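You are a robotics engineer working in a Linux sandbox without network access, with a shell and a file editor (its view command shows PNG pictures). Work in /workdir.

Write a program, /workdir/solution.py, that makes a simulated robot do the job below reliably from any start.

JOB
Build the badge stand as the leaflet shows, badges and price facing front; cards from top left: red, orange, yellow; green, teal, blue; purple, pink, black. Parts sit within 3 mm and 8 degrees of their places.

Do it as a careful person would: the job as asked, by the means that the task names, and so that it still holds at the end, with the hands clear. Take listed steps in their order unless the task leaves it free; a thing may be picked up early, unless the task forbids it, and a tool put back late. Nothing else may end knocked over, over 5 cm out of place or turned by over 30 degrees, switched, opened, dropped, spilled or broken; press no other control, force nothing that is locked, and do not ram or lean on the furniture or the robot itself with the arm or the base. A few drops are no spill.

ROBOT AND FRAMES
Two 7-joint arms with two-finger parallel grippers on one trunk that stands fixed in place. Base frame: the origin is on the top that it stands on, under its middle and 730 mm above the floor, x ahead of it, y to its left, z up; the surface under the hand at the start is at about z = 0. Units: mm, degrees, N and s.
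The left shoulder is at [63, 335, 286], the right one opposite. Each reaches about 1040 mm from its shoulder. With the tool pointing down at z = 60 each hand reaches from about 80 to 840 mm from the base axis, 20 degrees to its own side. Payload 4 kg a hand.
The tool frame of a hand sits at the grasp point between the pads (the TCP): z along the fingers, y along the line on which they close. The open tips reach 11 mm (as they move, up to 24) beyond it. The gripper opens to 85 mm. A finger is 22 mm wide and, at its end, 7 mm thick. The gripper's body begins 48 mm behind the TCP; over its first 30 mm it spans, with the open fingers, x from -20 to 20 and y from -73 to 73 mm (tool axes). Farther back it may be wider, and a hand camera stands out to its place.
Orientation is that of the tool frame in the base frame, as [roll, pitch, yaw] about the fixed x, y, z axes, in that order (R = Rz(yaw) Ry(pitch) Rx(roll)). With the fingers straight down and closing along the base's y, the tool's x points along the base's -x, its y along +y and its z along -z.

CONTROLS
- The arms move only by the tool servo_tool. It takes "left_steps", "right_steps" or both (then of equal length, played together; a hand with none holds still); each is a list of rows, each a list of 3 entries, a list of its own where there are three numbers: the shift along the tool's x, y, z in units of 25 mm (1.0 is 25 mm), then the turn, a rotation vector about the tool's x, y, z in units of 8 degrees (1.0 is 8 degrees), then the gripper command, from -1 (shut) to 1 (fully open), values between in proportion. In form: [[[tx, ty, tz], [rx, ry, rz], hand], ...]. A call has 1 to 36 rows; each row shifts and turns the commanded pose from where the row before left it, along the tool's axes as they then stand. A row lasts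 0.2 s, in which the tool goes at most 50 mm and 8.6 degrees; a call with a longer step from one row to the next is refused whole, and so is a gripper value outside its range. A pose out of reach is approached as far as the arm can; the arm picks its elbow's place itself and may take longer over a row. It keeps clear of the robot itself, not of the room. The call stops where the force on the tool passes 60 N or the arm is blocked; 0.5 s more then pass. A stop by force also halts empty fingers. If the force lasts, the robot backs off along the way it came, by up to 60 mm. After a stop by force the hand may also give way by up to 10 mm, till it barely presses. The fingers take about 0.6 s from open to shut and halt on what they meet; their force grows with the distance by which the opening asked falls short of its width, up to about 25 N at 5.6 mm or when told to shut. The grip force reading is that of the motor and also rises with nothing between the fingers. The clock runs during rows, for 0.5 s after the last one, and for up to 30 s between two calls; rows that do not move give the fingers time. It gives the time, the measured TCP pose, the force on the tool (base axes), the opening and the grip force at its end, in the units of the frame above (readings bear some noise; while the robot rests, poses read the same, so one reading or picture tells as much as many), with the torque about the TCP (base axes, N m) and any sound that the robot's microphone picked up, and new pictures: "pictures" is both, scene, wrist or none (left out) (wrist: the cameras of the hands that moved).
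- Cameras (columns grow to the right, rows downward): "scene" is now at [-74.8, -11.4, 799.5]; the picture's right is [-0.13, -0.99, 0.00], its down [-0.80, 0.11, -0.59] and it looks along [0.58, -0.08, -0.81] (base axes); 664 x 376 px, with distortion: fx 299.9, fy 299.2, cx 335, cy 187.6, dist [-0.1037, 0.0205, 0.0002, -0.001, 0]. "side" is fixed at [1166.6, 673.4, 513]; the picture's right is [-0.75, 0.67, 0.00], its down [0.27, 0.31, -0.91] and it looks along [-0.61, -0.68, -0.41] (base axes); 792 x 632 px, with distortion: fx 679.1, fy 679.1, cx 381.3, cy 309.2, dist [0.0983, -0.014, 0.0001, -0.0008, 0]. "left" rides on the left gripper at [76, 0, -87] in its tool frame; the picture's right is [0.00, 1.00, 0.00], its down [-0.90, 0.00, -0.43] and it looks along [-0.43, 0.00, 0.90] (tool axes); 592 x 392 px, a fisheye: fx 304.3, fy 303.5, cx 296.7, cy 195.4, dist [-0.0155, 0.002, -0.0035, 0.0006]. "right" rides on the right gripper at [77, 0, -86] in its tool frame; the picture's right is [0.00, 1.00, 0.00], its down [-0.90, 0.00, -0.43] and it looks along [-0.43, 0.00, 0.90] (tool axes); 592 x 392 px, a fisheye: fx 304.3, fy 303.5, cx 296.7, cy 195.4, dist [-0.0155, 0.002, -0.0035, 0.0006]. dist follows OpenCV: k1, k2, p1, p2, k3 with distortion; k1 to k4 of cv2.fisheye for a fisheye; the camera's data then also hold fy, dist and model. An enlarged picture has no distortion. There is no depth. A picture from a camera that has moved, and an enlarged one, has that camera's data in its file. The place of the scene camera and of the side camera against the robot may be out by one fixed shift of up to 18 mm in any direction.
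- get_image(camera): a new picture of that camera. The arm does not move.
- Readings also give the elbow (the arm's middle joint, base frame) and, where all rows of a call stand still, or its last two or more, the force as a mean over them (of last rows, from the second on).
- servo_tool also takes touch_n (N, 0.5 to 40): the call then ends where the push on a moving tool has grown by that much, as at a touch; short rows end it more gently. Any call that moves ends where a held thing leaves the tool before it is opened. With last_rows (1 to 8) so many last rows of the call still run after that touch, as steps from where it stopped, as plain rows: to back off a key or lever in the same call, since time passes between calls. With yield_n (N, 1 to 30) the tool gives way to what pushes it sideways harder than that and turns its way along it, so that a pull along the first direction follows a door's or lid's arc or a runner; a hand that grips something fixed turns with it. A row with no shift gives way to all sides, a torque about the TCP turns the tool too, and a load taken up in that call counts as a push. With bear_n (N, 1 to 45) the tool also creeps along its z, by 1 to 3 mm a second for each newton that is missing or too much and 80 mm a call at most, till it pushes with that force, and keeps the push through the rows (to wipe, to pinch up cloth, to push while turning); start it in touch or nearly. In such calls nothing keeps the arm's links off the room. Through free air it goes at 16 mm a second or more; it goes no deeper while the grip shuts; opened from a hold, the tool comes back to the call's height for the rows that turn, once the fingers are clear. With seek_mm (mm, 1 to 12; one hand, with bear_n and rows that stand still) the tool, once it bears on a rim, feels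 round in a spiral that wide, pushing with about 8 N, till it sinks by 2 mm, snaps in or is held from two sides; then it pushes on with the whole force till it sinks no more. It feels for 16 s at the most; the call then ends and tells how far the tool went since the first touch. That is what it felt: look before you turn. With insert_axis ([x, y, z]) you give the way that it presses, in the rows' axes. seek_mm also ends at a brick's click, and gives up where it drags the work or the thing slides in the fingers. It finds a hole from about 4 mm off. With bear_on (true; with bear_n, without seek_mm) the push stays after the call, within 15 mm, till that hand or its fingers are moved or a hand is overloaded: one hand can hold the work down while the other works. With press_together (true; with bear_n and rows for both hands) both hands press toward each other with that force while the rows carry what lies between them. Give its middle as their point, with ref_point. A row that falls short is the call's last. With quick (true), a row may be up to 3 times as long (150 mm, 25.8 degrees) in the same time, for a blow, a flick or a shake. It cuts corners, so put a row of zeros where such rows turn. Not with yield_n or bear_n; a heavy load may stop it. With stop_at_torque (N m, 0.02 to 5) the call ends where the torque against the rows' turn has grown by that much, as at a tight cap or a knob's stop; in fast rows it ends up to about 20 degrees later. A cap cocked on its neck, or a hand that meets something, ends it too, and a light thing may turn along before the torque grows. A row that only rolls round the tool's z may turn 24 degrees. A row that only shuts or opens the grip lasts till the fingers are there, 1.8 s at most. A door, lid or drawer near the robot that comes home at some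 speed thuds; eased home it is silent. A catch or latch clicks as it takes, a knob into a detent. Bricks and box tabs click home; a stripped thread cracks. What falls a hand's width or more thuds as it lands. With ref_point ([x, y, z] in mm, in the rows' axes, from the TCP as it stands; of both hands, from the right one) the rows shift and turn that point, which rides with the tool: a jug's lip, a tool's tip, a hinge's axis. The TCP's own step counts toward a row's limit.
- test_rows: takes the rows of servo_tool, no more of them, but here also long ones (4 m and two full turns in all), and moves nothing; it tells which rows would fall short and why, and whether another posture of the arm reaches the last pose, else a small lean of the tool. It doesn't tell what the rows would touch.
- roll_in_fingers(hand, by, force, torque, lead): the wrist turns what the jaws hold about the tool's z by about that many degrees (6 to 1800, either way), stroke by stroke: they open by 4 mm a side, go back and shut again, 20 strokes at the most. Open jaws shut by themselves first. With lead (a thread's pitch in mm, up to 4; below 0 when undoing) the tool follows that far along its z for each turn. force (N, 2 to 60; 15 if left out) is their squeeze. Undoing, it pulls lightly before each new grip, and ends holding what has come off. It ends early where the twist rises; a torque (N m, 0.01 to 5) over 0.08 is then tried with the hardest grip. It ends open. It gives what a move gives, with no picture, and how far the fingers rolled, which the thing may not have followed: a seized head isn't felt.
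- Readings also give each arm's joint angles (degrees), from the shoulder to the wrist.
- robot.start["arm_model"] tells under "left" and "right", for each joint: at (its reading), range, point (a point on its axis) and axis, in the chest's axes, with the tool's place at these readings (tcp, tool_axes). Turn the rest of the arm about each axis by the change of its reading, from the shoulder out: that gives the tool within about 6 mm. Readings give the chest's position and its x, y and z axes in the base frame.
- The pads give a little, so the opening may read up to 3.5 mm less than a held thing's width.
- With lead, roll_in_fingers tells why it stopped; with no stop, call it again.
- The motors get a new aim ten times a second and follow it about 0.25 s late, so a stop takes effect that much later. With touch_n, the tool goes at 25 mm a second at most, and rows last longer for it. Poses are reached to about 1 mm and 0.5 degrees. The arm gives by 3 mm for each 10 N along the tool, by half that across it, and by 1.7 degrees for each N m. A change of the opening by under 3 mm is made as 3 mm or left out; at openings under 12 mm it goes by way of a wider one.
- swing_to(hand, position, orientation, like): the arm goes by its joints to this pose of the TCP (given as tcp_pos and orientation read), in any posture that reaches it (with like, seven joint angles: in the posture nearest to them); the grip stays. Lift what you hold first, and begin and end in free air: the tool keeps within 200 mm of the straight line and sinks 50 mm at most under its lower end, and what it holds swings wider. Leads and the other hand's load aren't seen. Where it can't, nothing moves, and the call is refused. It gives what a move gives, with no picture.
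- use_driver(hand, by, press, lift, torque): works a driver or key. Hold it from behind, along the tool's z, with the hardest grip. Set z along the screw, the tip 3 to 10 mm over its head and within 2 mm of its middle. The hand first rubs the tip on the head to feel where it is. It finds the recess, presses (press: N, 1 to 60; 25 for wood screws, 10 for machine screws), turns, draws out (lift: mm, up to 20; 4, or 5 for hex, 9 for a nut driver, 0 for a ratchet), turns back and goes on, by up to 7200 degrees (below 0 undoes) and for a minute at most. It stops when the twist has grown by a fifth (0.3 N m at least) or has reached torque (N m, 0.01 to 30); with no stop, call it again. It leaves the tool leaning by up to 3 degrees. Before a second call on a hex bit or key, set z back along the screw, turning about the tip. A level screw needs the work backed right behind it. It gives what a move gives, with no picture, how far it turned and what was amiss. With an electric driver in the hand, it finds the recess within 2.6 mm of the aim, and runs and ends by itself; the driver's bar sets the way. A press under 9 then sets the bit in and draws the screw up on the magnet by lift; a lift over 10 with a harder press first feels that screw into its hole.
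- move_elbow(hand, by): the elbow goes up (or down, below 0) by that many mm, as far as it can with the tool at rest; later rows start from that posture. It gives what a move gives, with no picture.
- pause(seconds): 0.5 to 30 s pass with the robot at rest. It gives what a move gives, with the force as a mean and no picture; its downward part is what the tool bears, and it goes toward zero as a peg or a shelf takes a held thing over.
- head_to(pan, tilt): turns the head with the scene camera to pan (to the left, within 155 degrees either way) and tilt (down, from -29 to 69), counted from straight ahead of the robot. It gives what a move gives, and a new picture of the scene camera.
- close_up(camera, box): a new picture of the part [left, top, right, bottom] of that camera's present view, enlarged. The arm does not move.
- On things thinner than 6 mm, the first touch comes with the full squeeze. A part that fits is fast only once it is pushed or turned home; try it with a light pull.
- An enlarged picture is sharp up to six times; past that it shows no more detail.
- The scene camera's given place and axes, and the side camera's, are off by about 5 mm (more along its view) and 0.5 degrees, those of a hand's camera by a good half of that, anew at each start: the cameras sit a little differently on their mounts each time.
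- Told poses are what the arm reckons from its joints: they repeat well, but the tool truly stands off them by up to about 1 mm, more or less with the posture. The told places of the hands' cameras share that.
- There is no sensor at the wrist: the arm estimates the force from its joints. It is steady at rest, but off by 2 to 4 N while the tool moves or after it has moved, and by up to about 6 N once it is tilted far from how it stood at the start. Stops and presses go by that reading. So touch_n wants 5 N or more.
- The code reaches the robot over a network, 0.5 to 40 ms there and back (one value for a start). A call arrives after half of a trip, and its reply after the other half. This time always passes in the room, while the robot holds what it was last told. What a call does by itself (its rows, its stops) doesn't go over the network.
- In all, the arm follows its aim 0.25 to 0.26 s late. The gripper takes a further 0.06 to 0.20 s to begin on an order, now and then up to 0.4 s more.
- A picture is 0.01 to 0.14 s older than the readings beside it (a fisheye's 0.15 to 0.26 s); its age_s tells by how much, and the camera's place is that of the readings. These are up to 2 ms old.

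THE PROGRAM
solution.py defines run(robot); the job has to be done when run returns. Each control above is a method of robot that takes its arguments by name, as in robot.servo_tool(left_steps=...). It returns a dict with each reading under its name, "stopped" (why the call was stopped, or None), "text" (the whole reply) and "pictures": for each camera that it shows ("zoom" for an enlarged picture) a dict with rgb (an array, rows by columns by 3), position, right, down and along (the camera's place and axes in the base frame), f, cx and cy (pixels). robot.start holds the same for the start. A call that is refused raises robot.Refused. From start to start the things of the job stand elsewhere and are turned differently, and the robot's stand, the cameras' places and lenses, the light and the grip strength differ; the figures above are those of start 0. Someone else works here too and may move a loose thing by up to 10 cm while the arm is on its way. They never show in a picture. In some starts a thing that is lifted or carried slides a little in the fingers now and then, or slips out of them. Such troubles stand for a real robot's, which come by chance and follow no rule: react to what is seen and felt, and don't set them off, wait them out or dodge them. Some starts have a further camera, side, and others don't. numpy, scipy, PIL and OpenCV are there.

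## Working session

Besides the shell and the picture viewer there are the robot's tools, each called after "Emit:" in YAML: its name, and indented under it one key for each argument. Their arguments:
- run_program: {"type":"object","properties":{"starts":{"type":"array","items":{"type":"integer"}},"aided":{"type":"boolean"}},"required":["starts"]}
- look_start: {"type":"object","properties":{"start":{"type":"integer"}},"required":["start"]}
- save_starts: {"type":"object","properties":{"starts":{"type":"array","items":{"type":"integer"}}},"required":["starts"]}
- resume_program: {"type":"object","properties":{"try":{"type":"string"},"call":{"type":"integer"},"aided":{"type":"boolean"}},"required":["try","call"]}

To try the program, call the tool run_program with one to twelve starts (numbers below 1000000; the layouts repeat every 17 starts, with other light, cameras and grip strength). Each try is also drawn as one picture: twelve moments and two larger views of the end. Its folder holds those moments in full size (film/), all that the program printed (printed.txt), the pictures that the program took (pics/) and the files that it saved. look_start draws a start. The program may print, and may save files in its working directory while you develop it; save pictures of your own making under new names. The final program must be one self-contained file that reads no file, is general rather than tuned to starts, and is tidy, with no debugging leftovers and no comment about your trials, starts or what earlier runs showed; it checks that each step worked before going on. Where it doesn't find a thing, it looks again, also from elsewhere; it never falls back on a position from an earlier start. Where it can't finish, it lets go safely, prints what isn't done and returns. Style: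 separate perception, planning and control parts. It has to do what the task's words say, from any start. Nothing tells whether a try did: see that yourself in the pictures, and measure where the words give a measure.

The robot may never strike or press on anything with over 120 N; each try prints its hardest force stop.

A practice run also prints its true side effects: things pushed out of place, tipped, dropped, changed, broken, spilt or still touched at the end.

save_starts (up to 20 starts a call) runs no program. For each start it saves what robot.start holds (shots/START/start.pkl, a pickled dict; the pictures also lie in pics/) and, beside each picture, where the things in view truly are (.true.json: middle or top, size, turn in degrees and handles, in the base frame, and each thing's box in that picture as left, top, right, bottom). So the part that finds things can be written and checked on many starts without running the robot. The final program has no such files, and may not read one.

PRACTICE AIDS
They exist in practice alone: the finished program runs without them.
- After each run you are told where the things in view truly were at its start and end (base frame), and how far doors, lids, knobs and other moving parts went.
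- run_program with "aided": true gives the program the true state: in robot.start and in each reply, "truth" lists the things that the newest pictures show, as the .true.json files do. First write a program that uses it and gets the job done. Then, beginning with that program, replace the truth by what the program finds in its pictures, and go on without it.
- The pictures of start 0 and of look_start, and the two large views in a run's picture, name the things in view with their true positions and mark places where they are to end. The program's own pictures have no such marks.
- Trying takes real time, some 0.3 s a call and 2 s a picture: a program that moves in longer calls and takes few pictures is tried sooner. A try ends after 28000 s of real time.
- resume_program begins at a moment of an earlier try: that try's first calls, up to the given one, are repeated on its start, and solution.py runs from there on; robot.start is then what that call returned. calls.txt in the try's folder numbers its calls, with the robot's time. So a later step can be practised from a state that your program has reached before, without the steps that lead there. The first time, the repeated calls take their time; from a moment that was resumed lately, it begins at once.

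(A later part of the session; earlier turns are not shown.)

```bash
cd /workdir && cat src/f_control.py src/c3_find.py
```

```text
# ============================================================================
# Control: one arm's motion, grip and camera.
# ============================================================================


class Trouble(Exception):
    """A step did not work."""


class Mislaid(Trouble):
    """A part is not where it was taken to be."""

    def __init__(self, part, why):
        super().__init__(f"the {part.name} {why}")
        self.part = part


class Arm:
    """Drives one arm and remembers what it was last told and what it holds."""

    def __init__(self, robot, side, readings):
        self.robot, self.side, self.readings = robot, side, readings
        self.kin = Kinematics(robot.start, side)
        self.mount = Body("mount", None, np.eye(4))
        self.lens = Picture(robot.start["pictures"][side], self.mount)
        self.sign = 1 if side == "left" else -1
        self.aim = self.pose
        self.opening = 85.0
        self.load = None
        self.hold = self.grasp = None
        self.held_width = 0.0

    def read(self, name):
        return self.readings[f"{self.side}_{name}"]

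    @property
    def pose(self):
        return pose(Rotation.from_euler("xyz", self.read("orientation"), degrees=True).as_matrix(), self.read("tcp_pos"))

    @property
    def width(self):
        return min(max(self.read("gripper_width"), 0.0), 85.0)

    def bodies(self, T=None, opening=None):
        """The hand and forearm as they stand, or as they would stand at T."""
        elbow = vec(*self.read("elbow")) if T is None else self.kin.elbow(T)
        T = self.pose if T is None else T
        hand = Body("hand", hand_shape(round(self.width if opening is None else opening)), T)
        return [hand, link_body(self.kin.wrist(T), elbow, 50)]

    def laden(self, T):
        """The hand, the forearm and the load, as they would stand at T."""
        if self.load is None:
            return self.bodies(T, max(self.width, self.opening))
        return self.bodies(T) + [self.load.moved(T @ self.hold)]

    def call(self, action, way=(), **arguments):
        reply = action(**arguments)
        self.readings.update(reply)
        if reply["stopped"] or "out of reach" in reply["text"]:
            self.aim = self.pose
        self.check_load("left the tool" in (reply["stopped"] or ""), way)
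        return reply["stopped"] or ("out of reach" if "out of reach" in reply["text"] else None)

    def check_load(self, gone=False, way=()):
        """Keeps the load's pose up to date.  If it has slipped out, it did so a little way back."""
        if self.load is not None:
            self.load.pose = self.pose @ self.hold
            if gone or self.width < self.held_width / 2:
                part, self.load, self.aim = self.load, None, self.pose
                if way:
                    part.pose = way[max(0, np.argmin([sum(gap(T, self.aim)) for T in way]) - 2)] @ self.hold
                raise Mislaid(part, "slipped out of the fingers")

    def follow(self, poses, rest=0, **options):
        """Goes through the poses, one a row, then rests; returns why it stopped early, if it did."""
        grip = float(np.clip(self.opening / 42.5 - 1, -1, 1))
        poses = list(poses) + [poses[-1] if len(poses) else self.aim] * rest
        for first in range(0, len(poses), 36):
            batch = [self.aim] + poses[first:first + 36]
            steps = [untwist(inv(a) @ b) for a, b in zip(batch, batch[1:])]
            rows = [[(step[:3] / 25).tolist(), (step[3:] / 8).tolist(), grip] for step in steps]
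            stopped = self.call(self.robot.servo_tool, batch, **{f"{self.side}_steps": rows}, pictures="none", **options)
            distance, angle = gap(batch[-1], self.pose)
            if stopped or distance > 25 or angle > 10:
                self.aim = self.pose
                return stopped or "fell short"
            self.aim = batch[-1]
        return None

    def move(self, waypoints, rest=2, pace=45.0, **options):
        """Runs smoothly through the waypoints."""
        stopped = self.follow(self.kin.rows(self.aim, waypoints, pace), rest, **options)
        if not stopped and rest >= 2:
            self.aim = blend(self.aim, self.pose, 0.4)
        return stopped

    def journey(self, waypoints, rest):
        """A long move; it starts with the elbow up, since the arm lets it wander."""
        if abs(self.read("joint angles")[2]) > 35:
            self.call(self.robot.move_elbow, hand=self.side, by=300)
        return self.move(waypoints, rest)

    def creep(self, T):
        """Goes to a pose close by; the arm ignores the smallest steps, so it comes in from above."""
        return self.move([raised(T, 3), T], 3, pace=4, touch_n=9)

    def swing(self, T):
        """Rises into the open air and goes to T by the joints, into the elbow-up posture."""
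        self.move([self.kin.eased(at_height(self.aim, max(self.aim[2, 3], OPEN_AIR + 30)))], 0)
        angles = Rotation.from_matrix(T[:3, :3]).as_euler("xyz", degrees=True)
        if self.pose[2, 3] > OPEN_AIR:
            with contextlib.suppress(self.robot.Refused):
                self.call(self.robot.swing_to, hand=self.side, position=T[:3, 3].tolist(),
                          orientation=angles.tolist(), like=self.kin.posture(T).tolist())
        self.aim = self.pose

    def grip(self, opening):
        self.opening = opening
        self.follow([], rest=3)

    def clasp(self, width, delicate):
        """Closes on something of that width, and tells whether it is between the fingers."""
        if not delicate:
            self.grip(0)
            return max(width - 3.5, 0.6) < self.width < width + 2
        for short in (1.2, 1.7, 2.2):
            self.grip(width - short)
            if self.read("finger_force") > 1.4:
                return self.width < width + 2.5
            self.grip(width + 5)
        return False

    def take(self, part, hold):
        """`grasp` is how the part was gripped, `hold` how it was last seen to lie in the hand."""
        self.load, self.hold, self.grasp, self.held_width = part, hold, hold, self.width
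        self.check_load()

    def correct(self, hold):
        """Takes in a measured hold; one that is far from the grasp shows that the part has slid."""
        distance, angle = gap(hold @ shift(*self.load.kind.middle), self.grasp @ shift(*self.load.kind.middle))
        self.hold, self.grasp = hold, hold if distance > 3 or angle > 2 else self.grasp

    def view(self, T, screens=()):
        """What the camera would cover with the tool at T."""
        view = copy.copy(self.lens)
        view.stance, view.screens = Body("stance", None, T @ CAMERA_MOUNT), list(screens)
        return view

    def box_around(self, points, margin=8.0):
        """The part of the camera's picture that holds the points."""
        view = self.view(self.pose)
        uv = view.project(points)
        low, high = uv.min(0) - margin, uv.max(0) + margin
        low, high = np.clip(low, 0, view.size - 41), np.clip(high, 40, view.size - 1)
        return [*low.tolist(), *np.maximum(high, low + 40).tolist()]

    def picture(self, screens, points=None):
        """A wide picture, or a close-up of the points."""
        if points is None:
            data = self.robot.get_image(camera=self.side)["pictures"][self.side]
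        else:
            data = self.robot.close_up(camera=self.side, box=self.box_around(points))["pictures"]["zoom"]
        return Picture(data, self.mount, screens)


REGION = ((200, -480), (930, 480))
STANCE_DOUBT = (1.0, 1.0, 1.0, 0.12, 0.12, 0.12)
LOOSE_IN_HOLDER = (2, 2, 0.5, 1.5, 0.3, 2)
LOOSE_ON_TABLE = (3, 2, 4, 1, 1, 1)
SLIGHTLY_OFF = (2.5, 2, 2.5, 3, 1.5, 1.5)
SITTING_HIGH = (0.5, 0.5, 2.2, 0, 1, 0)
BORNE_OUT = 0.5
PRINT_CONTRAST = 0.055
CARD_TINTS = {
    "red": (0.81, 0.31, 0.3), "orange": (1.05, 0.63, 0.34), "yellow": (1.08, 0.94, 0.38),
    "green": (0.43, 0.66, 0.44), "teal": (0.3, 0.61, 0.65), "blue": (0.32, 0.45, 0.74),
    "purple": (0.52, 0.39, 0.66), "pink": (1.02, 0.69, 0.82), "black": (0.26, 0.26, 0.27),
}


Trial = collections.namedtuple("Trial", "merit grade shown poses")


def patch(xs, ys, zs):
    return np.array(list(itertools.product(xs, ys, zs)), float)


def in_view(body, points, face, picture, others):
    """Where these points of one of the body's faces lie in the picture, and which of them it shows."""
    points, eye = apply(body.pose, points), picture.pose[:3, 3]
    uv = picture.project(points)
    keep = picture.holds(uv) & (unit(eye - points) @ body.pose[:3, :3] @ face > 0.3)
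    for other in [o for o in others if o is not body] + picture.screens:
        keep &= ~hidden(points, eye, other, 1.5)
    return uv, keep


def colours_at(body, points, face, picture, others):
    uv, keep = in_view(body, points, face, picture, others)
    return picture.sample(uv[keep]) + 3 if keep.any() else np.zeros((0, 3))


def print_on(kind, sheet, side, picture, others):
    """From 1 to -1, how plainly the band of print shows on the front (side -1) or back of a sheet; 0 if out of view."""
    width, front, _ = np.abs(sheet.shape.corners[:8]).max(0)
    xs, zs = np.arange(7 - width, width - 7, 0.7), np.arange(*kind.printed, 0.7)
    uv, keep = in_view(sheet, patch(xs, [side * front], zs), side * Y, picture, others)
    keep = ndimage.binary_erosion(keep.reshape(len(xs), -1), iterations=3, border_value=1)
    if keep.mean() < 0.35:
        return 0.0
    face = np.log(picture.sample(uv) + 20).reshape(*keep.shape, 3)
    detail = np.abs(cv2.GaussianBlur(face, (0, 0), 0.8) - cv2.GaussianBlur(face, (0, 0), 2.4)).max(-1)
    return float(np.tanh(2 * math.log(np.percentile(detail[keep], 92) / PRINT_CONTRAST + 1e-6)))


def is_drilled(rail, pictures, others):
    """Whether the rail's top is dark where the dowel holes would be."""
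    ratios = []
    for picture, end in itertools.product(pictures, (-1, 1)):
        hole = colours_at(rail, patch(end * POST_HOLE + vec(-2, 2), (-2, 2), [22]), Z, picture, others)
        wood = colours_at(rail, patch(end * vec(97, 101), (-5, 5), [22]), Z, picture, others)
        if len(hole) and len(wood):
            ratios.append(np.median(hole) / np.median(wood))
    return bool(ratios) and np.median(ratios) < 0.68


def find_base(pictures, mounts):
    """Finds the base and, since it lies level on the mat, how the hand cameras sit on their mounts."""
    rest = shift(z=MAT_TOP + BASE_SIZE[2])
    for at in Survey(pictures, *REGION).candidates(BASE, rest, range(0, 360, 2), 3):
        base = Part(BASE, at)
        for mount in mounts:
            mount.pose = np.eye(4)
        free = {base: (5, 5, 0.3, 0.05, 0.05, 1.5), **{mount: (4, 4, 7, 0.4, 0.4, 0.4) for mount in mounts}}
        if Fit(pictures, [base], free, starts=48).support(base) > 0.65:
            return base
    return None


def calibrate(base, pictures, mounts):
    free = {base: (2, 2, 0.2, 0.03, 0.03, 0.5), **{mount: (3, 3, 3, 0.3, 0.3, 0.3) for mount in mounts}}
    free.update({picture.stance: (0.4, 0.4, 0.4, 0.04, 0.04, 0.04) for picture in pictures})
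    Fit(pictures, [base], free, starts=6)
    base.anchor = base.pose


def locate(kind, count, pictures, known, rest, yaws, spread, area=lambda survey: True):
    """Up to `count` things of that kind that the pictures bear out, clear of what is known."""
    trials = []
    survey = Survey(pictures, *REGION, known)
    for at in survey.candidates(kind, rest, yaws, 2 * count + 8, area(survey)):
        group = [Part(kind, at)]
        group += group[0].holders
        if clearance(group, known) > (2 if kind.holder else -3):
            fit = Fit(pictures, group, dict.fromkeys(group, spread), known, starts=8)
            shown = [fit.shown(body) for body in group]
            trials.append((np.dot(shown, [fit.support(body) for body in group]) / (sum(shown) + 20), group))
    found, taken = [], []
    for support, group in sorted(trials, key=lambda trial: -trial[0]):
        if support > 0.38 and len(found) < count and clearance(group, taken) > 1:
            found.append(group[0])
            taken += group
    return found


def try_pose(pictures, part, carriers, guess, spread, scene, starts):
    """Fits the part from one guess: its merit, how plainly all is there, and the poses of the part and its carriers."""
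    stances = {picture.stance: picture.stance.pose for picture in pictures}
    trials = [part.moved(guess), *(carrier.moved(carrier.anchor) for carrier in carriers)]
    free = dict(zip(trials, [spread, *(carrier.kind.play for carrier in carriers)]))
    others = scene.bodies(part, *carriers)
    fit = Fit(pictures, trials, {**free, **dict.fromkeys(stances, STANCE_DOUBT)}, others, starts)
    grade = min([fit.grade(trials[0]), *(fit.support(trial) + 0.25 for trial in trials[1:])])
    merit = sum(map(fit.merit, trials))
    if part.kind.printed and not carriers:
        merit -= 8 * sum(side * print_on(part.kind, trials[0], side, picture, others)
                         for side in (-1, 1) for picture in pictures)
    for stance, given in stances.items():
        stance.pose = given
    return Trial(merit, grade, fit.shown(trials[0]), [trial.pose for trial in trials])


def likeliest(pictures, part, guesses, spread, scene):
    """The best fit that the pictures bear out, from any of the guesses and clear of other things, or None."""
    trials = [try_pose(pictures, part, (), guess, spread, scene, 12) for guess in guesses]
    return max((trial for trial in trials if trial.grade > BORNE_OUT and trial.shown > 25
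                and clearance([part.moved(trial.poses[0])], scene.bodies(part, *part.holders)) > -12),
               key=lambda trial: trial.merit, default=None)


def measure(pictures, part, carriers, guesses, scene):
    """Measures the part against what carries it; tells whether the pictures show it.

    Each guess is a pose and how unsure it is; the first stands unless another is plainly better.
    """
    best = None
    for tried, (guess, spread) in enumerate(guesses):
        if tried == 3 and best.grade > 0.7 and best is first:
            break
        trial = try_pose(pictures, part, carriers, guess, spread, scene, 32)
        if best is None:
            best = first = trial
        elif trial.merit > max(best.merit, first.merit + 3 + 0.025 * trial.shown):
            best = trial
    for body, at in zip([part, *carriers], best.poses if best.grade > BORNE_OUT else []):
        body.pose = at
    return best.grade > BORNE_OUT


class Scene:
    """The base, the parts and whatever else stands on the table."""

    def __init__(self, base, pictures):
        self.base = base
        self.parts = []
        self.mistaken = []
        self.mat = Survey(pictures, *REGION, [base]).mat(base)
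        self.ground = [self.mat, Body("table", block((-200, -1000, -40), (1200, 1000, 0)), np.eye(4))]
        self.fixtures = locate(LEAFLET, 1, pictures, [base], shift(z=3) @ turn(X, -29), range(56, 126, 2),
                               (5, 3, 2, 2, 0.2, 1), lambda survey: ~survey.over(self.mat))

    def bodies(self, *without):
        holders = [holder for part in self.parts for holder in part.holders]
        return [body for body in (self.base, *self.parts, *holders, *self.fixtures) if body not in without]

    def of(self, *kinds):
        return [part for part in self.parts if part.kind in kinds]

    def lacking(self, *kinds):
        return sum(KIT[kind] for kind in kinds or KIT) - len(self.of(*kinds or KIT))

    def search(self, pictures):
        """Adds the parts that are still lacking, as far as the pictures show them."""
        for kinds, step, span in (((HEADER,), 1.5, 180), ((RAIL, DRILLED), 1.5, 180), ((CHEEK,), 3, 360),
                                  ((POST,), 360, 360), ((CARD,), 6, 180), ((SLATE,), 6, 180)):
            kind, count = kinds[0], self.lacking(*kinds)
            if count <= 0:
                continue
            known = self.bodies() + [part for part in self.mistaken if part.kind is kind]
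            for part in locate(kind, count, pictures, known, shift(z=MAT_TOP), np.arange(0, span, step),
                               LOOSE_IN_HOLDER if kind.holder else LOOSE_ON_TABLE,
                               lambda survey: kind.holder is None or survey.over(self.mat)):
                if kind is RAIL and is_drilled(part, pictures, self.bodies()):
                    part = Part(DRILLED, part.pose)
                if self.lacking(part.kind) > 0:
                    self.parts.append(part)

    def recover(self, part, pictures, usual, centre):
        """Finds a mislaid part, at one of its usual poses or lying anyhow near the centre; tells whether it did."""
        known = self.bodies(part)
        best = likeliest(pictures, part, usual, SLIGHTLY_OFF, self)
        if best is None or best.grade < 0.7:
            cloud = EdgeCloud(pictures, centre * (1, 1, 0) - (210, 210, 20), centre * (1, 1, 0) + (210, 210, 190), known)
            resting = (T for T in cloud.candidates(part.shape) if -7 < clearance([part.moved(T)], known + self.ground) < 7)
            sides = part.kind.flips[:2 if part.kind.printed else 1]
            guesses = [*usual, *(T @ flip for T in itertools.islice(resting, 12) for flip in sides)]
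            if part.kind.holder is None:
                guesses += [bar.pose for bar in locate(part.kind, 2, pictures, known, shift(z=MAT_TOP),
                                                       np.arange(0, 180, 1.5), LOOSE_ON_TABLE)]
            best = likeliest(pictures, part, guesses, SLIGHTLY_OFF, self)
        if best is not None:
            part.pose = best.poses[0]
        if isinstance(part.shape, Rod):
            ends = sorted(apply(part.pose, [0 * Z, POST_LENGTH * Z]), key=lambda end: end[2])
            part.pose = spanning(*ends) @ turn(Y, 90) @ shift(*-part.kind.middle)
        return best is not None

    def tell_way_up(self, part, pictures):
        """Finds which way up a part lies whose outline is known; tells whether the pictures show it."""
        best = likeliest(pictures, part, [part.pose @ flip for flip in part.kind.flips], SLIGHTLY_OFF, self)
        if best is not None:
            part.pose = best.poses[0]
        return best is not None

    def inspect(self, sheet, picture):
        """Takes a close look at a card or the slate: whether it is one, which way its print faces, and its tint."""
        if apply(inv(sheet.pose), picture.pose[:3, 3])[1] > 0:
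            sheet.pose = sheet.pose @ turn(Z, 180)
        others = self.bodies(sheet)
        fit = Fit([picture], [sheet, *sheet.holders], dict.fromkeys([sheet, *sheet.holders], LOOSE_IN_HOLDER), others)
        if fit.shown(sheet) > 25 and fit.support(sheet) < 0.35:
            self.parts.remove(sheet)
            self.mistaken.append(sheet)
            return
        width, front, top = np.abs(sheet.shape.corners[:8]).max(0)
        rim = colours_at(sheet, patch(np.linspace(6 - width, width - 6, 12), [-front], top - vec(2.5, 3.5, 4.5)),
                         -Y, picture, others)
        face = colours_at(sheet, patch(np.linspace(6 - width, width - 6, 45), [-front], top - np.arange(7, 22)),
                          -Y, picture, others)
        if len(rim) >= 30 and len(face) >= 550 and print_on(sheet.kind, sheet, -1, picture, others) > 0.3:
            tint = np.median(rim, 0)
            lighter = (face / tint).max(1)
            sheet.tint = tint / np.median(face[lighter >= np.percentile(lighter, 88)], 0)
            sheet.pose = levelled(sheet.pose) @ turn(X, sheet.kind.slump)

    def name_cards(self):
        """Gives each card the colour name that suits its tint, using each name once."""
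        cards = self.of(CARD)
        seen, known = np.log([card.tint + 0.1 for card in cards]), np.log(np.array([*CARD_TINTS.values()]) + 0.1)
        seen += known.mean(0) - seen.mean(0)
        for card, name in zip(*linear_sum_assignment(((seen[:, None] - known) ** 2).sum(-1))):
            cards[card].name = f"{[*CARD_TINTS][name]} card"
```

```bash
cd /workdir && cp -r src src_017 && for s in 48 49 50 51 52 53 54 55; do echo "== $s"; grep -E "DROP|LOOKING|FOUND|RESCUE|HANDED|SETDOWN|TROUBLE|shown|wayup|END|NOREACH|recover" runs/017_start$s/trace.txt | cut -c1-210 | uniq -f2 | head -70; done | head -330
```

```text
== 48
[331 t=660]  DROP purple card [409.07 219.81 121.42]
[332 t=662]  LOOKING for purple card [409.19 219.81  86.42] lost332
[350 t=705]   recover True
[367 t=780]   wayup True y [-0.11 -0.    0.99] z [0.99 0.   0.11]
[367 t=780]  FOUND purple card [441.36 224.89  24.2 ] x [-0.  1.  0.] z [0.99 0.   0.11] TRUE purple badge card [442.0, 225.0, 22.0] yaw 90.0 tilt 84 z [15.0, 29.0]
[367 t=780]  RESCUE
[382 t=820]   wayup True y [0.21 0.96 0.16] z [-0.97  0.22 -0.04]
[382 t=820]   shown [-0.97  0.22 -0.04] hold [ 1.4   0.34 -0.84 -1.27 -0.24  0.32]
[393 t=852]   HANDED True right [-20.56   0.    85.06] [ 0.34  0.   -0.94] w 1.7 F [ 0.3 -2.6 -2.1]
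[438 t=934]  DROP black card [557.54  76.75 149.11]
[439 t=936]  LOOKING for black card [556.69  76.69 114.12] lost439
[457 t=981]   recover True
[472 t=1049]   wayup True y [0.52 0.   0.86] z [ 0.86 -0.   -0.52]
[472 t=1049]  FOUND black card [619.92  72.78  27.41] x [ 0.  1. -0.] z [ 0.86 -0.   -0.52] TRUE plain rail [555.0, 15.0, 53.0] yaw 90.0 tilt 0 z [42.0, 64.0]
[472 t=1049]  RESCUE
[486 t=1082]   wayup True y [-0.44  0.88  0.21] z [-0.79 -0.26 -0.56]
[486 t=1082]   shown [-0.79 -0.26 -0.56] hold [ 3.34  0.01  0.21 -1.49  1.77 -2.62]
[497 t=1113]   HANDED True right [ 0.    0.   82.76] [ 0.  0. -1.] w 1.7 F [ 2.1 -1.5 -0.2]
[599 t=1294]  DROP price slate [602.25 184.55 136.09]
[600 t=1296]  LOOKING for price slate [602.2  184.61 120.09] lost600
[614 t=1324]   recover True
[625 t=1367]   wayup True y [-1.   -0.01  0.  ] z [ 0.   -0.29  0.96]
[625 t=1367]  FOUND price slate [603.33 186.06  33.29] x [-0.    0.96  0.29] z [ 0.   -0.29  0.96] TRUE price slate [604.0, 186.0, 34.0] yaw 90.0 tilt 17 z [8.0, 59.0]
[625 t=1367]  RESCUE
[639 t=1405]   wayup True y [ 0.94 -0.04 -0.35] z [0.16 0.93 0.33]
[639 t=1405]   shown [0.16 0.93 0.33] hold [ 0.31 -0.31  0.53 -0.62  0.24 -0.4 ]
[639 t=1405]  SETDOWN
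[646 t=1432] TROUBLE in rescue Mislaid the price slate could not be passed on
[646 t=1432]  LOOKING for price slate [ 454.65 -239.78   19.19] lost646
[663 t=1476]   recover True
[677 t=1536]   wayup False y [-0.09 -0.01  1.  ] z [-1.   -0.01 -0.09]
[692 t=1568]   recover True
[707 t=1627]   wayup True y [-0.12  0.   -0.99] z [ 0.99 -0.   -0.12]
[707 t=1627]  FOUND price slate [596.06 103.4    7.09] x [-0. -1. -0.] z [ 0.99 -0.   -0.12] TRUE stepped cheek [509.0, 113.0, 66.0] yaw -180.0 tilt 0 z [18.0, 113.0]
[707 t=1627]  RESCUE
[707 t=1627] TROUBLE in rescue Trouble there is no grip for the price slate
[707 t=1627] TROUBLE in fill Trouble there is no grip for the price slate
[708 t=1633]  RESCUE
[708 t=1633] TROUBLE in rescue Trouble there is no grip for the price slate
[708 t=1633] TROUBLE in fill Trouble there is no grip for the price slate
[708 t=1633] END real 2765 cpu 424
== 49
[53 t=152]  DROP cheek [645.97  78.95 129.31]
[54 t=154]  LOOKING for cheek [662.21  66.7   86.38] lost54
[68 t=185]   recover True
[68 t=185]  FOUND cheek [663.64  61.54  76.42] x [-0.81  0.59  0.  ] z [ 0. -0.  1.] TRUE stepped cheek [664.0, 60.0, 77.0] yaw -36.0 tilt 0 z [29.0, 124.0]
[177 t=450]  DROP plain rail [609.76  16.21 113.79]
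[178 t=452]  LOOKING for plain rail [609.74  16.25 102.79] lost178
[196 t=492]   recover True
[196 t=492]  FOUND plain rail [609.42  16.23  83.27] x [0.01 1.   0.  ] z [ 0. -0.  1.] TRUE plain rail [610.0, 15.0, 83.0] yaw -90.0 tilt 0 z [72.0, 94.0]
[239 t=561]  DROP red card [573.27   5.83 190.27]
[240 t=563]  LOOKING for red card [571.99   5.71 155.3 ] lost240
[256 t=602]   recover True
[269 t=673]   wayup True y [ 0.51 -0.    0.86] z [ 0.86 -0.01 -0.51]
[269 t=673]  FOUND red card [648.11  -9.82  78.3 ] x [ 0.01  1.   -0.  ] z [ 0.86 -0.01 -0.51] TRUE red badge card [647.0, -11.0, 76.0] yaw 90.0 tilt 121 z [55.0, 97.0]
[269 t=673]  RESCUE
[284 t=711]   wayup True y [ 0.46 -0.89 -0.02] z [ 0.51  0.28 -0.81]
[284 t=711]   shown [ 0.51  0.28 -0.81] hold [-0.3  -0.2   1.16  0.42 -0.22  0.14]
[294 t=738]   HANDED True left [ 0.    0.   82.76] [ 0.  0. -1.] w 1.5 F [ 0.2 -2.3 -0.2]
[404 t=914]  DROP blue card [559.3  321.1  221.32]
[405 t=916]  LOOKING for blue card [559.3  321.1  186.32] lost405
[419 t=940]   recover True
[430 t=994]   wayup True y [-0.15 -0.    0.99] z [ 0.84 -0.53  0.13]
[430 t=994]  FOUND blue card [601.26 265.03  20.68] x [0.53 0.85 0.08] z [ 0.84 -0.53  0.13] TRUE blue badge card [602.0, 264.0, 18.0] yaw 58.0 tilt 82 z [8.0, 29.0]
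[430 t=994]  RESCUE
[444 t=1037]   wayup True y [0.21 0.81 0.55] z [-0.94  0.01  0.34]
[444 t=1037]   shown [-0.94  0.01  0.34] hold [-0.59  0.01 -1.1  -0.3   0.07  0.06]
[444 t=1037]  SETDOWN
[450 t=1055] TROUBLE in rescue Mislaid the blue card could not be passed on
[450 t=1055]  LOOKING for blue card [ 551.16 -191.46   17.32] lost450
[466 t=1096]   recover True
[478 t=1134]   wayup True y [-0. -0.  1.] z [-0.54 -0.84 -0.  ]
[478 t=1134]  FOUND blue card [ 532.74 -220.88   14.58] x [ 0.84 -0.54  0.  ] z [-0.54 -0.84 -0.  ] TRUE blue badge card [533.0, -222.0, 12.0] yaw -33.0 tilt 90 z [9.0, 15.0]
[478 t=1134]  RESCUE
[495 t=1180]   wayup True y [ 0.01 -0.99  0.11] z [1.   0.01 0.  ]
[495 t=1180]   shown [1.   0.01 0.  ] hold [-1.85  0.07  1.24  0.19  0.1   0.2 ]
[506 t=1207]   HANDED True left [ 0.    0.   82.76] [ 0.  0. -1.] w 1.5 F [ 0.1 -1.5 -1.5]
[591 t=1347]  DROP dowel [753.22 269.67 267.91]
[592 t=1349]  LOOKING for dowel [760.36 269.55 216.4 ] lost592
[606 t=1379]   recover True
[618 t=1420]   wayup True y [ 0.32 -0.95 -0.  ] z [-0.95 -0.32 -0.  ]
[618 t=1420]  FOUND dowel [694.45 178.46  15.61] x [ 0.  0. -1.] z [-0.95 -0.32 -0.  ] TRUE dowel post [695.0, 177.0, 15.0] yaw 109.0 tilt 90 z [7.0, 23.0]
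[639 t=1460]  RESCUE
[639 t=1460] TROUBLE in rescue Trouble there is no grip for the right dowel
[639 t=1460] TROUBLE in fill Trouble there is no grip for the right dowel
[641 t=1470]  RESCUE
[641 t=1470] TROUBLE in rescue Trouble there is no grip for the right dowel
[641 t=1470] TROUBLE in fill Trouble there is no grip for the right dowel
[641 t=1470]  RESCUE
[641 t=1470] TROUBLE in rescue Trouble there is no grip for the right dowel
[641 t=1470] TROUBLE in fill Trouble there is no grip for the right dowel
[641 t=1470]  RESCUE
[641 t=1470] TROUBLE in rescue Trouble there is no grip for the right dowel
[641 t=1470] TROUBLE in fill Trouble there is no grip for the right dowel
[641 t=1470]  RESCUE
[641 t=1470] TROUBLE in rescue Trouble there is no grip for the right dowel
[641 t=1470] TROUBLE in fill Trouble there is no grip for the right dowel
[672 t=1519]  RESCUE
[672 t=1519] TROUBLE in rescue Trouble there is no grip for the right dowel
[672 t=1519] TROUBLE in fill Trouble there is no grip for the right dowel
[675 t=1531] END real 2583 cpu 392
== 50
[170 t=336]  DROP drilled rail [ 576.24 -212.36  100.81]
[171 t=338]  LOOKING for drilled rail [ 576.24 -212.07   89.81] lost171
[188 t=382]   recover True
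[203 t=426]   wayup True y [-0.  1. -0.] z [-0.  0.  1.]
[203 t=426]  FOUND drilled rail [ 575.44 -210.49   19.3 ] x [1. 0. 0.] z [-0.  0.  1.] TRUE drilled rail [574.0, -211.0, 20.0] yaw -180.0 tilt 0 z [9.0, 31.0]
[253 t=498]  DROP red card [525.88   5.03 190.68]
[254 t=499]  LOOKING for red card [524.85   4.85 155.7 ] lost254
[272 t=541]   recover True
[285 t=607]   wayup True y [0.49 0.   0.87] z [ 0.86  0.12 -0.49]
[285 t=607]  FOUND red card [602.39 -15.33  78.17] x [-0.11  0.99  0.06] z [ 0.86  0.12 -0.49] TRUE red badge card [600.0, -15.0, 76.0] yaw 96.0 tilt 119 z [54.0, 98.0]
[285 t=607]  RESCUE
[304 t=652]   wayup True y [ 0.46 -0.89 -0.01] z [ 0.52  0.28 -0.81]
[304 t=652]   shown [ 0.52  0.28 -0.81] hold [-1.54 -0.74  0.62  0.26  0.04 -0.27]
[314 t=678]   HANDED True left [ 0.    0.   82.76] [ 0.  0. -1.] w 1.6 F [0.4 1.6 3.5]
[400 t=828]  DROP teal card [560.79  29.11 240.55]
[401 t=830]  LOOKING for teal card [559.75  29.11 205.56] lost401
[416 t=860]   recover True
[429 t=929]   wayup True y [0.6 0.  0.8] z [ 0.79 -0.14 -0.59]
[429 t=929]  FOUND teal card [646.61  22.88  44.61] x [ 0.11  0.99 -0.09] z [ 0.79 -0.14 -0.59] TRUE teal badge card [644.0, 23.0, 43.0] yaw 83.0 tilt 126 z [17.0, 68.0]
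[429 t=929]  RESCUE
[446 t=975]   wayup True y [-0.44  0.88  0.14] z [-0.75 -0.28 -0.59]
[446 t=975]   shown [-0.75 -0.28 -0.59] hold [-1.36  1.11 -0.43 -0.43 -0.74  0.37]
[456 t=1005]   HANDED True right [ 0.    0.   82.76] [ 0.  0. -1.] w 1.6 F [-0.8 -2.2 -1.8]
[520 t=1114]  DROP pink card [560.8  320.68  80.21]
[521 t=1116]  LOOKING for pink card [560.8  320.68  45.21] lost521
[536 t=1141]   recover True
[536 t=1141]  FOUND pink card [561.92 318.03  43.55] x [0. 1. 0.] z [ 0.06 -0.    1.  ] TRUE price slate [660.0, 320.0, 25.0] yaw 90.0 tilt 0 z [9.0, 41.0]
[586 t=1233]  DROP dowel [681.21 229.22 267.58]
[587 t=1235]  LOOKING for dowel [684.84 229.13 215.71] lost587
[604 t=1283]   recover True
[616 t=1320]   wayup True y [ 0.91 -0.41  0.  ] z [-0.31 -0.69  0.65]
[616 t=1320]  FOUND dowel [633.37 131.81  47.01] x [-0.27 -0.59 -0.76] z [-0.31 -0.69  0.65] TRUE dowel post [632.0, 131.0, 46.0] yaw 65.0 tilt 50 z [8.0, 85.0]
[637 t=1369]  RESCUE
[648 t=1400]   NOREACH left 1
[648 t=1400]  SETDOWN
[648 t=1400]   NOREACH left 12
[652 t=1435] TROUBLE in rescue Mislaid the dowel could not be passed on
[652 t=1435]  LOOKING for dowel [650.61 168.36  13.52] lost652
[670 t=1480]   recover True
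[670 t=1480]   NOREACH left 1
[670 t=1480]   wayup False y [ 0.9  -0.43 -0.  ] z [-0.33 -0.69  0.64]
[670 t=1480]   NOREACH left 1
[688 t=1521]   recover True
[699 t=1545]   wayup True y [ 0.9  -0.43  0.  ] z [-0.33 -0.69  0.64]
[699 t=1545]  FOUND dowel [634.4  132.15  46.52] x [-0.27 -0.58 -0.77] z [-0.33 -0.69  0.64] TRUE dowel post [633.0, 132.0, 46.0] yaw 79.0 tilt 50 z [7.0, 85.0]
[699 t=1545]  RESCUE
[713 t=1584] TROUBLE in pick Mislaid the dowel is not rightly between the fingers
[713 t=1584] TROUBLE in rescue Mislaid the dowel is not rightly between the fingers
[713 t=1584]  LOOKING for dowel [652.18 168.94  12.73] lost713
[731 t=1631]   recover True
[731 t=1631]   NOREACH left 1
[731 t=1631]   wayup False y [ 0.89 -0.46 -0.  ] z [-0.35 -0.68  0.65]
[731 t=1631]   NOREACH left 1
[749 t=1674]   recover True
[761 t=1698]   wayup True y [ 0.89 -0.45  0.01] z [-0.35 -0.68  0.65]
[761 t=1698]  FOUND dowel [634.57 131.23  46.96] x [-0.28 -0.58 -0.76] z [-0.35 -0.68  0.65] TRUE dowel post [634.0, 131.0, 46.0] yaw 80.0 tilt 50 z [7.0, 85.0]
[761 t=1698]  RESCUE
[783 t=1764]   HANDED True right [ 0.   0.  98.5] [ 0.  0. -1.] w 12.0 F [-0.7 -2.2 -2.9]
[841 t=1866]  DROP price slate [650.56 105.93 136.87]
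[842 t=1868]  LOOKING for price slate [650.59 105.95 120.87] lost842
[858 t=1909]   recover True
[870 t=1956]   wayup True y [0. 0. 1.] z [ 1.    0.02 -0.  ]
[870 t=1956]  FOUND price slate [676.31  89.81   9.9 ] x [-0.02  1.   -0.  ] z [ 1.    0.02 -0.  ] TRUE price slate [675.0, 90.0, 11.0] yaw 91.0 tilt 90 z [9.0, 12.0]
[870 t=1956]  RESCUE
[870 t=1956] TROUBLE in rescue Trouble there is no grip for the price slate
[870 t=1956] TROUBLE in fill Trouble there is no grip for the price slate
[873 t=1971]  RESCUE
[873 t=1971] TROUBLE in rescue Trouble there is no grip for the price slate
[873 t=1971] TROUBLE in fill Trouble there is no grip for the price slate
[873 t=1971] END real 3011 cpu 431
== 51
[141 t=306] TROUBLE in reach Mislaid the plain rail slipped out of the fingers
[141 t=306] TROUBLE in install Mislaid the plain rail slipped out of the fingers
[141 t=306]  LOOKING for plain rail [ 575.4  -156.76   46.86] lost141
[158 t=349]   recover True
[174 t=397]   wayup True y [-0.01  1.    0.  ] z [ 0. -0.  1.]
[174 t=397]  FOUND plain rail [ 574.33 -156.13   19.63] x [ 1.    0.01 -0.  ] z [ 0. -0.  1.] TRUE plain rail [575.0, -156.0, 20.0] yaw -180.0 tilt 0 z [9.0, 31.0]
[221 t=473]  DROP drilled rail [ 574.77 -211.84  168.63]
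[222 t=475]  LOOKING for drilled rail [ 574.73 -211.67  157.63] lost222
[240 t=521]   recover True
[253 t=561]   wayup True y [-0.03  1.   -0.01] z [0.   0.01 1.  ]
[253 t=561]  FOUND drilled rail [ 572.51 -212.34   19.17] x [ 1.    0.03 -0.  ] z [0.   0.01 1.  ] TRUE drilled rail [572.0, -213.0, 20.0] yaw -179.0 tilt 0 z [9.0, 31.0]
[294 t=628]  DROP red card [516.23 -46.14 190.02]
[295 t=630]  LOOKING for red card [515.07 -46.2  155.04] lost295
[313 t=671]   recover True
[325 t=737]   wayup True y [-0. -0.  1.] z [1.   0.01 0.  ]
[325 t=737]  FOUND red card [605.9  -46.03  69.58] x [-0.01  1.    0.  ] z [1.   0.01 0.  ] TRUE red badge card [606.0, -46.0, 67.0] yaw 90.0 tilt 90 z [64.0, 70.0]
[325 t=737]  RESCUE
[341 t=772]   wayup True y [ 0.12 -0.93  0.34] z [ 0.94 -0.   -0.35]
[341 t=772]   shown [ 0.94 -0.   -0.35] hold [-1.26  0.18  0.54  0.12 -0.05  0.05]
[352 t=800]   HANDED True left [ 0.    0.   82.76] [ 0.  0. -1.] w 1.7 F [-0.4  1.5  1.1]
[523 t=1083]  DROP black card [605.83  76.48 179.09]
[524 t=1085]  LOOKING for black card [604.6   76.42 144.11] lost524
[542 t=1127]   recover True
[554 t=1184]   wayup True y [0.34 0.   0.94] z [ 0.94  0.08 -0.34]
[554 t=1184]  FOUND black card [678.6   87.22  21.94] x [-0.07  1.    0.02] z [ 0.94  0.08 -0.34] TRUE plain rail [605.0, 14.0, 53.0] yaw 90.0 tilt 0 z [42.0, 64.0]
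[554 t=1184]  RESCUE
[572 t=1230]   wayup True y [-0.24  0.97  0.04] z [-0.93 -0.22 -0.3 ]
[572 t=1230]   shown [-0.93 -0.22 -0.3 ] hold [-0.53  1.   -1.67  0.49  0.04  0.39]
[583 t=1261]   HANDED True right [ 0.    0.   82.76] [ 0.  0. -1.] w 1.7 F [-2.8 -2.4 -0.7]
[684 t=1451]  DROP price slate [648.34  67.41  96.61]
[685 t=1453]  LOOKING for price slate [648.34  67.52  80.61] lost685
[701 t=1494]   recover False
[717 t=1537]   recover True
[729 t=1585]   wayup False y [-0.02 -0.    1.  ] z [-1.   -0.   -0.02]
[745 t=1620]   recover True
[756 t=1663]   wayup False y [0.02 0.   1.  ] z [ 1.    0.   -0.02]
[771 t=1704]   recover True
[789 t=1777]   wayup False y [0.   0.73 0.68] z [ 0.   -0.68  0.73]
[807 t=1825]   recover False
[829 t=1913]   recover True
[840 t=1960]   NOREACH right 1
[840 t=1960]   wayup True y [-0.87 -0.02 -0.5 ] z [-0.5  -0.01  0.87]
[840 t=1960]  FOUND price slate [335.35  82.85  53.64] x [-0.03  1.    0.  ] z [-0.5  -0.01  0.87] TRUE drilled rail [513.0, 15.0, 113.0] yaw 90.0 tilt 0 z [102.0, 124.0]
[840 t=1960]  RESCUE
[840 t=1960] TROUBLE in rescue Trouble there is no grip for the price slate
[840 t=1960] TROUBLE in fill Trouble there is no grip for the price slate
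[845 t=1984]  RESCUE
[845 t=1984] TROUBLE in rescue Trouble there is no grip for the price slate
[845 t=1984] TROUBLE in fill Trouble there is no grip for the price slate
[845 t=1984] END real 3049 cpu 480
== 52
[56 t=167]  DROP cheek [585.85  14.79 109.36]
[57 t=168]  LOOKING for cheek [585.81  14.72  61.86] lost57
[75 t=215]   recover True
[75 t=215]  FOUND cheek [586.52  12.09  76.65] x [ 0.41  0.91 -0.  ] z [-0.  0.  1.] TRUE stepped cheek [586.0, 13.0, 77.0] yaw -114.0 tilt 0 z [29.0, 124.0]
[137 t=376]  DROP plain rail [600.26 -36.72 155.87]
[138 t=377]  LOOKING for plain rail [600.23 -36.74 144.87] lost138
[156 t=419]   recover True
[170 t=483]   wayup True y [-0.95 -0.03  0.31] z [0.3  0.11 0.95]
[170 t=483]  FOUND plain rail [602.26 -17.74  54.86] x [-0.06  0.99 -0.1 ] z [0.3  0.11 0.95] TRUE plain rail [602.0, -17.0, 55.0] yaw 93.0 tilt 19 z [29.0, 81.0]
[249 t=611]  DROP drilled rail [514.92   8.24 156.03]
[250 t=613]  LOOKING for drilled rail [514.92   8.24 145.03] lost250
[265 t=647]   recover True
[265 t=647]  FOUND drilled rail [514.15  14.   112.53] x [ 0.01  1.   -0.  ] z [-0.  0.  1.] TRUE drilled rail [514.0, 15.0, 113.0] yaw 90.0 tilt 0 z [102.0, 124.0]
[317 t=738] TROUBLE in pick Mislaid the yellow card slipped out of the fingers
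[317 t=738]  LOOKING for yellow card [460.39 318.84  22.84] lost317
[334 t=777]   recover True
[334 t=777]  FOUND yellow card [461.28 319.02  44.43] x [ 0.  1. -0.] z [0.03 0.   1.  ] TRUE yellow badge card [463.0, 320.0, 44.0] yaw 90.0 tilt 2 z [9.0, 79.0]
[474 t=1014]  DROP black card [610.32 318.09 190.72]
[475 t=1016]  LOOKING for black card [610.25 318.09 155.72] lost475
[489 t=1040]   recover True
[500 t=1094]   wayup True y [-1.    0.    0.06] z [0.06 0.   1.  ]
[500 t=1094]  FOUND black card [612.03 304.45  43.73] x [ 0.  1. -0.] z [0.06 0.   1.  ] TRUE price slate [660.0, 320.0, 25.0] yaw 90.0 tilt 0 z [9.0, 41.0]
[554 t=1191]  DROP dowel [711.41 245.02 207.3 ]
[555 t=1193]  LOOKING for dowel [713.22 244.93 155.33] lost555
[569 t=1223]   recover True
[582 t=1260]   wayup True y [-0.57  0.82  0.  ] z [0.81 0.57 0.12]
[582 t=1260]  FOUND dowel [616.08 186.43  21.06] x [ 0.1   0.07 -0.99] z [0.81 0.57 0.12] TRUE dowel post [616.0, 187.0, 21.0] yaw 120.0 tilt 97 z [6.0, 35.0]
[582 t=1260]  RESCUE
[592 t=1286]   NOREACH left 1
[592 t=1286]  SETDOWN
[597 t=1305] TROUBLE in rescue Mislaid the dowel could not be passed on
[597 t=1305]  LOOKING for dowel [547.66 157.15  17.89] lost597
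[597 t=1305]   NOREACH left 1
[610 t=1335]   recover True
[621 t=1369]   wayup True y [ 0.49 -0.87 -0.  ] z [-0.87 -0.49  0.  ]
[621 t=1369]  FOUND dowel [602.94 168.8   15.47] x [-0. -0. -1.] z [-0.87 -0.49  0.  ] TRUE dowel post [603.0, 170.0, 15.0] yaw -61.0 tilt 90 z [7.0, 23.0]
[621 t=1369]  RESCUE
[621 t=1369] TROUBLE in rescue Trouble there is no grip for the right dowel
[621 t=1369] TROUBLE in fill Trouble there is no grip for the right dowel
[624 t=1385]  RESCUE
[624 t=1385] TROUBLE in rescue Trouble there is no grip for the right dowel
[624 t=1385] TROUBLE in fill Trouble there is no grip for the right dowel
[624 t=1385]  RESCUE
[624 t=1385] TROUBLE in rescue Trouble there is no grip for the right dowel
[624 t=1385] TROUBLE in fill Trouble there is no grip for the right dowel
[624 t=1385]  RESCUE
[624 t=1385] TROUBLE in rescue Trouble there is no grip for the right dowel
[624 t=1385] TROUBLE in fill Trouble there is no grip for the right dowel
[624 t=1385]  RESCUE
[624 t=1385] TROUBLE in rescue Trouble there is no grip for the right dowel
[624 t=1385] TROUBLE in fill Trouble there is no grip for the right dowel
[632 t=1410]  DROP price slate [660.12 318.17  60.28]
[633 t=1411]  LOOKING for price slate [660.09 318.15  44.28] lost633
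[647 t=1436]   recover True
[647 t=1436]  FOUND price slate [660.29 317.56  23.68] x [ 0.  1. -0.] z [0.01 0.   1.  ] TRUE price slate [660.0, 319.0, 25.0] yaw 90.0 tilt 0 z [9.0, 41.0]
[667 t=1469]  RESCUE
[667 t=1469] TROUBLE in rescue Trouble there is no grip for the right dowel
[667 t=1469] TROUBLE in fill Trouble there is no grip for the right dowel
[669 t=1479] END real 2463 cpu 384
== 53
[86 t=230]  DROP cheek [619.4   56.95 110.9 ]
[87 t=232]  LOOKING for cheek [622.22  56.25  63.49] lost87
[105 t=277]   recover True
[105 t=277]  FOUND cheek [613.37  62.77  76.45] x [ 0.91 -0.42 -0.  ] z [0. 0. 1.] TRUE stepped cheek [614.0, 63.0, 77.0] yaw 155.0 tilt 0 z [29.0, 124.0]
[144 t=378]  DROP plain rail [ 574.05 -157.32   59.9 ]
[145 t=380]  LOOKING for plain rail [ 574.   -157.39   48.9 ] lost145
[162 t=424]   recover True
[176 t=466]   wayup True y [0. 1. 0.] z [ 0. -0.  1.]
[176 t=466]  FOUND plain rail [ 570.67 -158.45   19.55] x [ 1. -0. -0.] z [ 0. -0.  1.] TRUE plain rail [572.0, -159.0, 20.0] yaw 180.0 tilt 0 z [9.0, 31.0]
[536 t=1056]  DROP header [ 564.15 -262.66  265.9 ]
[537 t=1058]  LOOKING for header [ 564.04 -262.86  244.9 ] lost537
[554 t=1095]   recover True
[568 t=1171]   wayup True y [-0.  0.  1.] z [-0.36 -0.93  0.  ]
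[568 t=1171]  FOUND header [ 547.51 -281.26   19.83] x [ 0.93 -0.36  0.  ] z [-0.36 -0.93  0.  ] TRUE header sign [549.0, -282.0, 20.0] yaw 159.0 tilt 90 z [9.0, 31.0]
[568 t=1171]  RESCUE
[591 t=1220]   HANDED True left [45.   -0.   40.28] [ 0.  0. -1.] w 22.0 F [-2.  -0.1  0. ]
[626 t=1285]  DROP price slate [643.7   15.23  66.45]
[627 t=1287]  LOOKING for price slate [643.73  15.25  50.45] lost627
[644 t=1331]   recover True
[644 t=1331]  FOUND price slate [644.17  15.09  36.12] x [0. 1. 0.] z [ 0.01 -0.    1.  ] TRUE price slate [645.0, 15.0, 36.0] yaw 90.0 tilt 0 z [20.0, 52.0]
[647 t=1360] END real 2366 cpu 334
== 54
[78 t=216]  DROP cheek [669.39   8.09 110.33]
[79 t=218]  LOOKING for cheek [672.07   6.54  62.93] lost79
[96 t=262]   recover True
[111 t=331]   wayup True y [-0.08  0.01 -1.  ] z [ 0.93  0.37 -0.07]
[111 t=331]  FOUND cheek [714.69  37.5   27.32] x [ 0.37 -0.93 -0.04] z [ 0.93  0.37 -0.07] TRUE stepped cheek [714.0, 37.0, 27.0] yaw 112.0 tilt 94 z [18.0, 37.0]
[111 t=331]  RESCUE
[131 t=376]   HANDED True right [-40.     0.    86.42] [ 0.  0. -1.] w 6.1 F [ 4.6 -1.7 -3.5]
[201 t=507]  DROP plain rail [ 570.   -147.06  145.79]
[202 t=508]  LOOKING for plain rail [ 570.07 -147.11  134.79] lost202
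[219 t=555]   recover True
[234 t=627]   wayup True y [ 0.68 -0.71  0.18] z [-0.25  0.    0.97]
[234 t=627]  FOUND plain rail [ 563.23 -129.01   66.94] x [-0.69 -0.7  -0.18] z [-0.25  0.    0.97] TRUE plain rail [563.0, -129.0, 67.0] yaw -134.0 tilt 15 z [31.0, 103.0]
[280 t=696]  DROP drilled rail [ 573.88 -211.5    58.85]
[281 t=698]  LOOKING for drilled rail [ 573.86 -211.25   47.85] lost281
[298 t=741]   recover True
[313 t=785]   wayup True y [-0.  1. -0.] z [0. 0. 1.]
[313 t=785]  FOUND drilled rail [ 575.32 -209.83   19.61] x [ 1.  0. -0.] z [0. 0. 1.] TRUE drilled rail [575.0, -210.0, 20.0] yaw -180.0 tilt 0 z [9.0, 31.0]
[376 t=882]  DROP orange card [660.67 220.07 121.24]
[377 t=884]  LOOKING for orange card [660.79 220.07  86.24] lost377
[391 t=910]   recover True
[403 t=968]   wayup True y [-0.   -0.06  1.  ] z [1.   0.01 0.  ]
[403 t=968]  FOUND orange card [697.29 219.3   22.58] x [-0.01  1.    0.06] z [1.   0.01 0.  ] TRUE orange badge card [697.0, 219.0, 20.0] yaw 90.0 tilt 90 z [15.0, 25.0]
[403 t=968]  RESCUE
```

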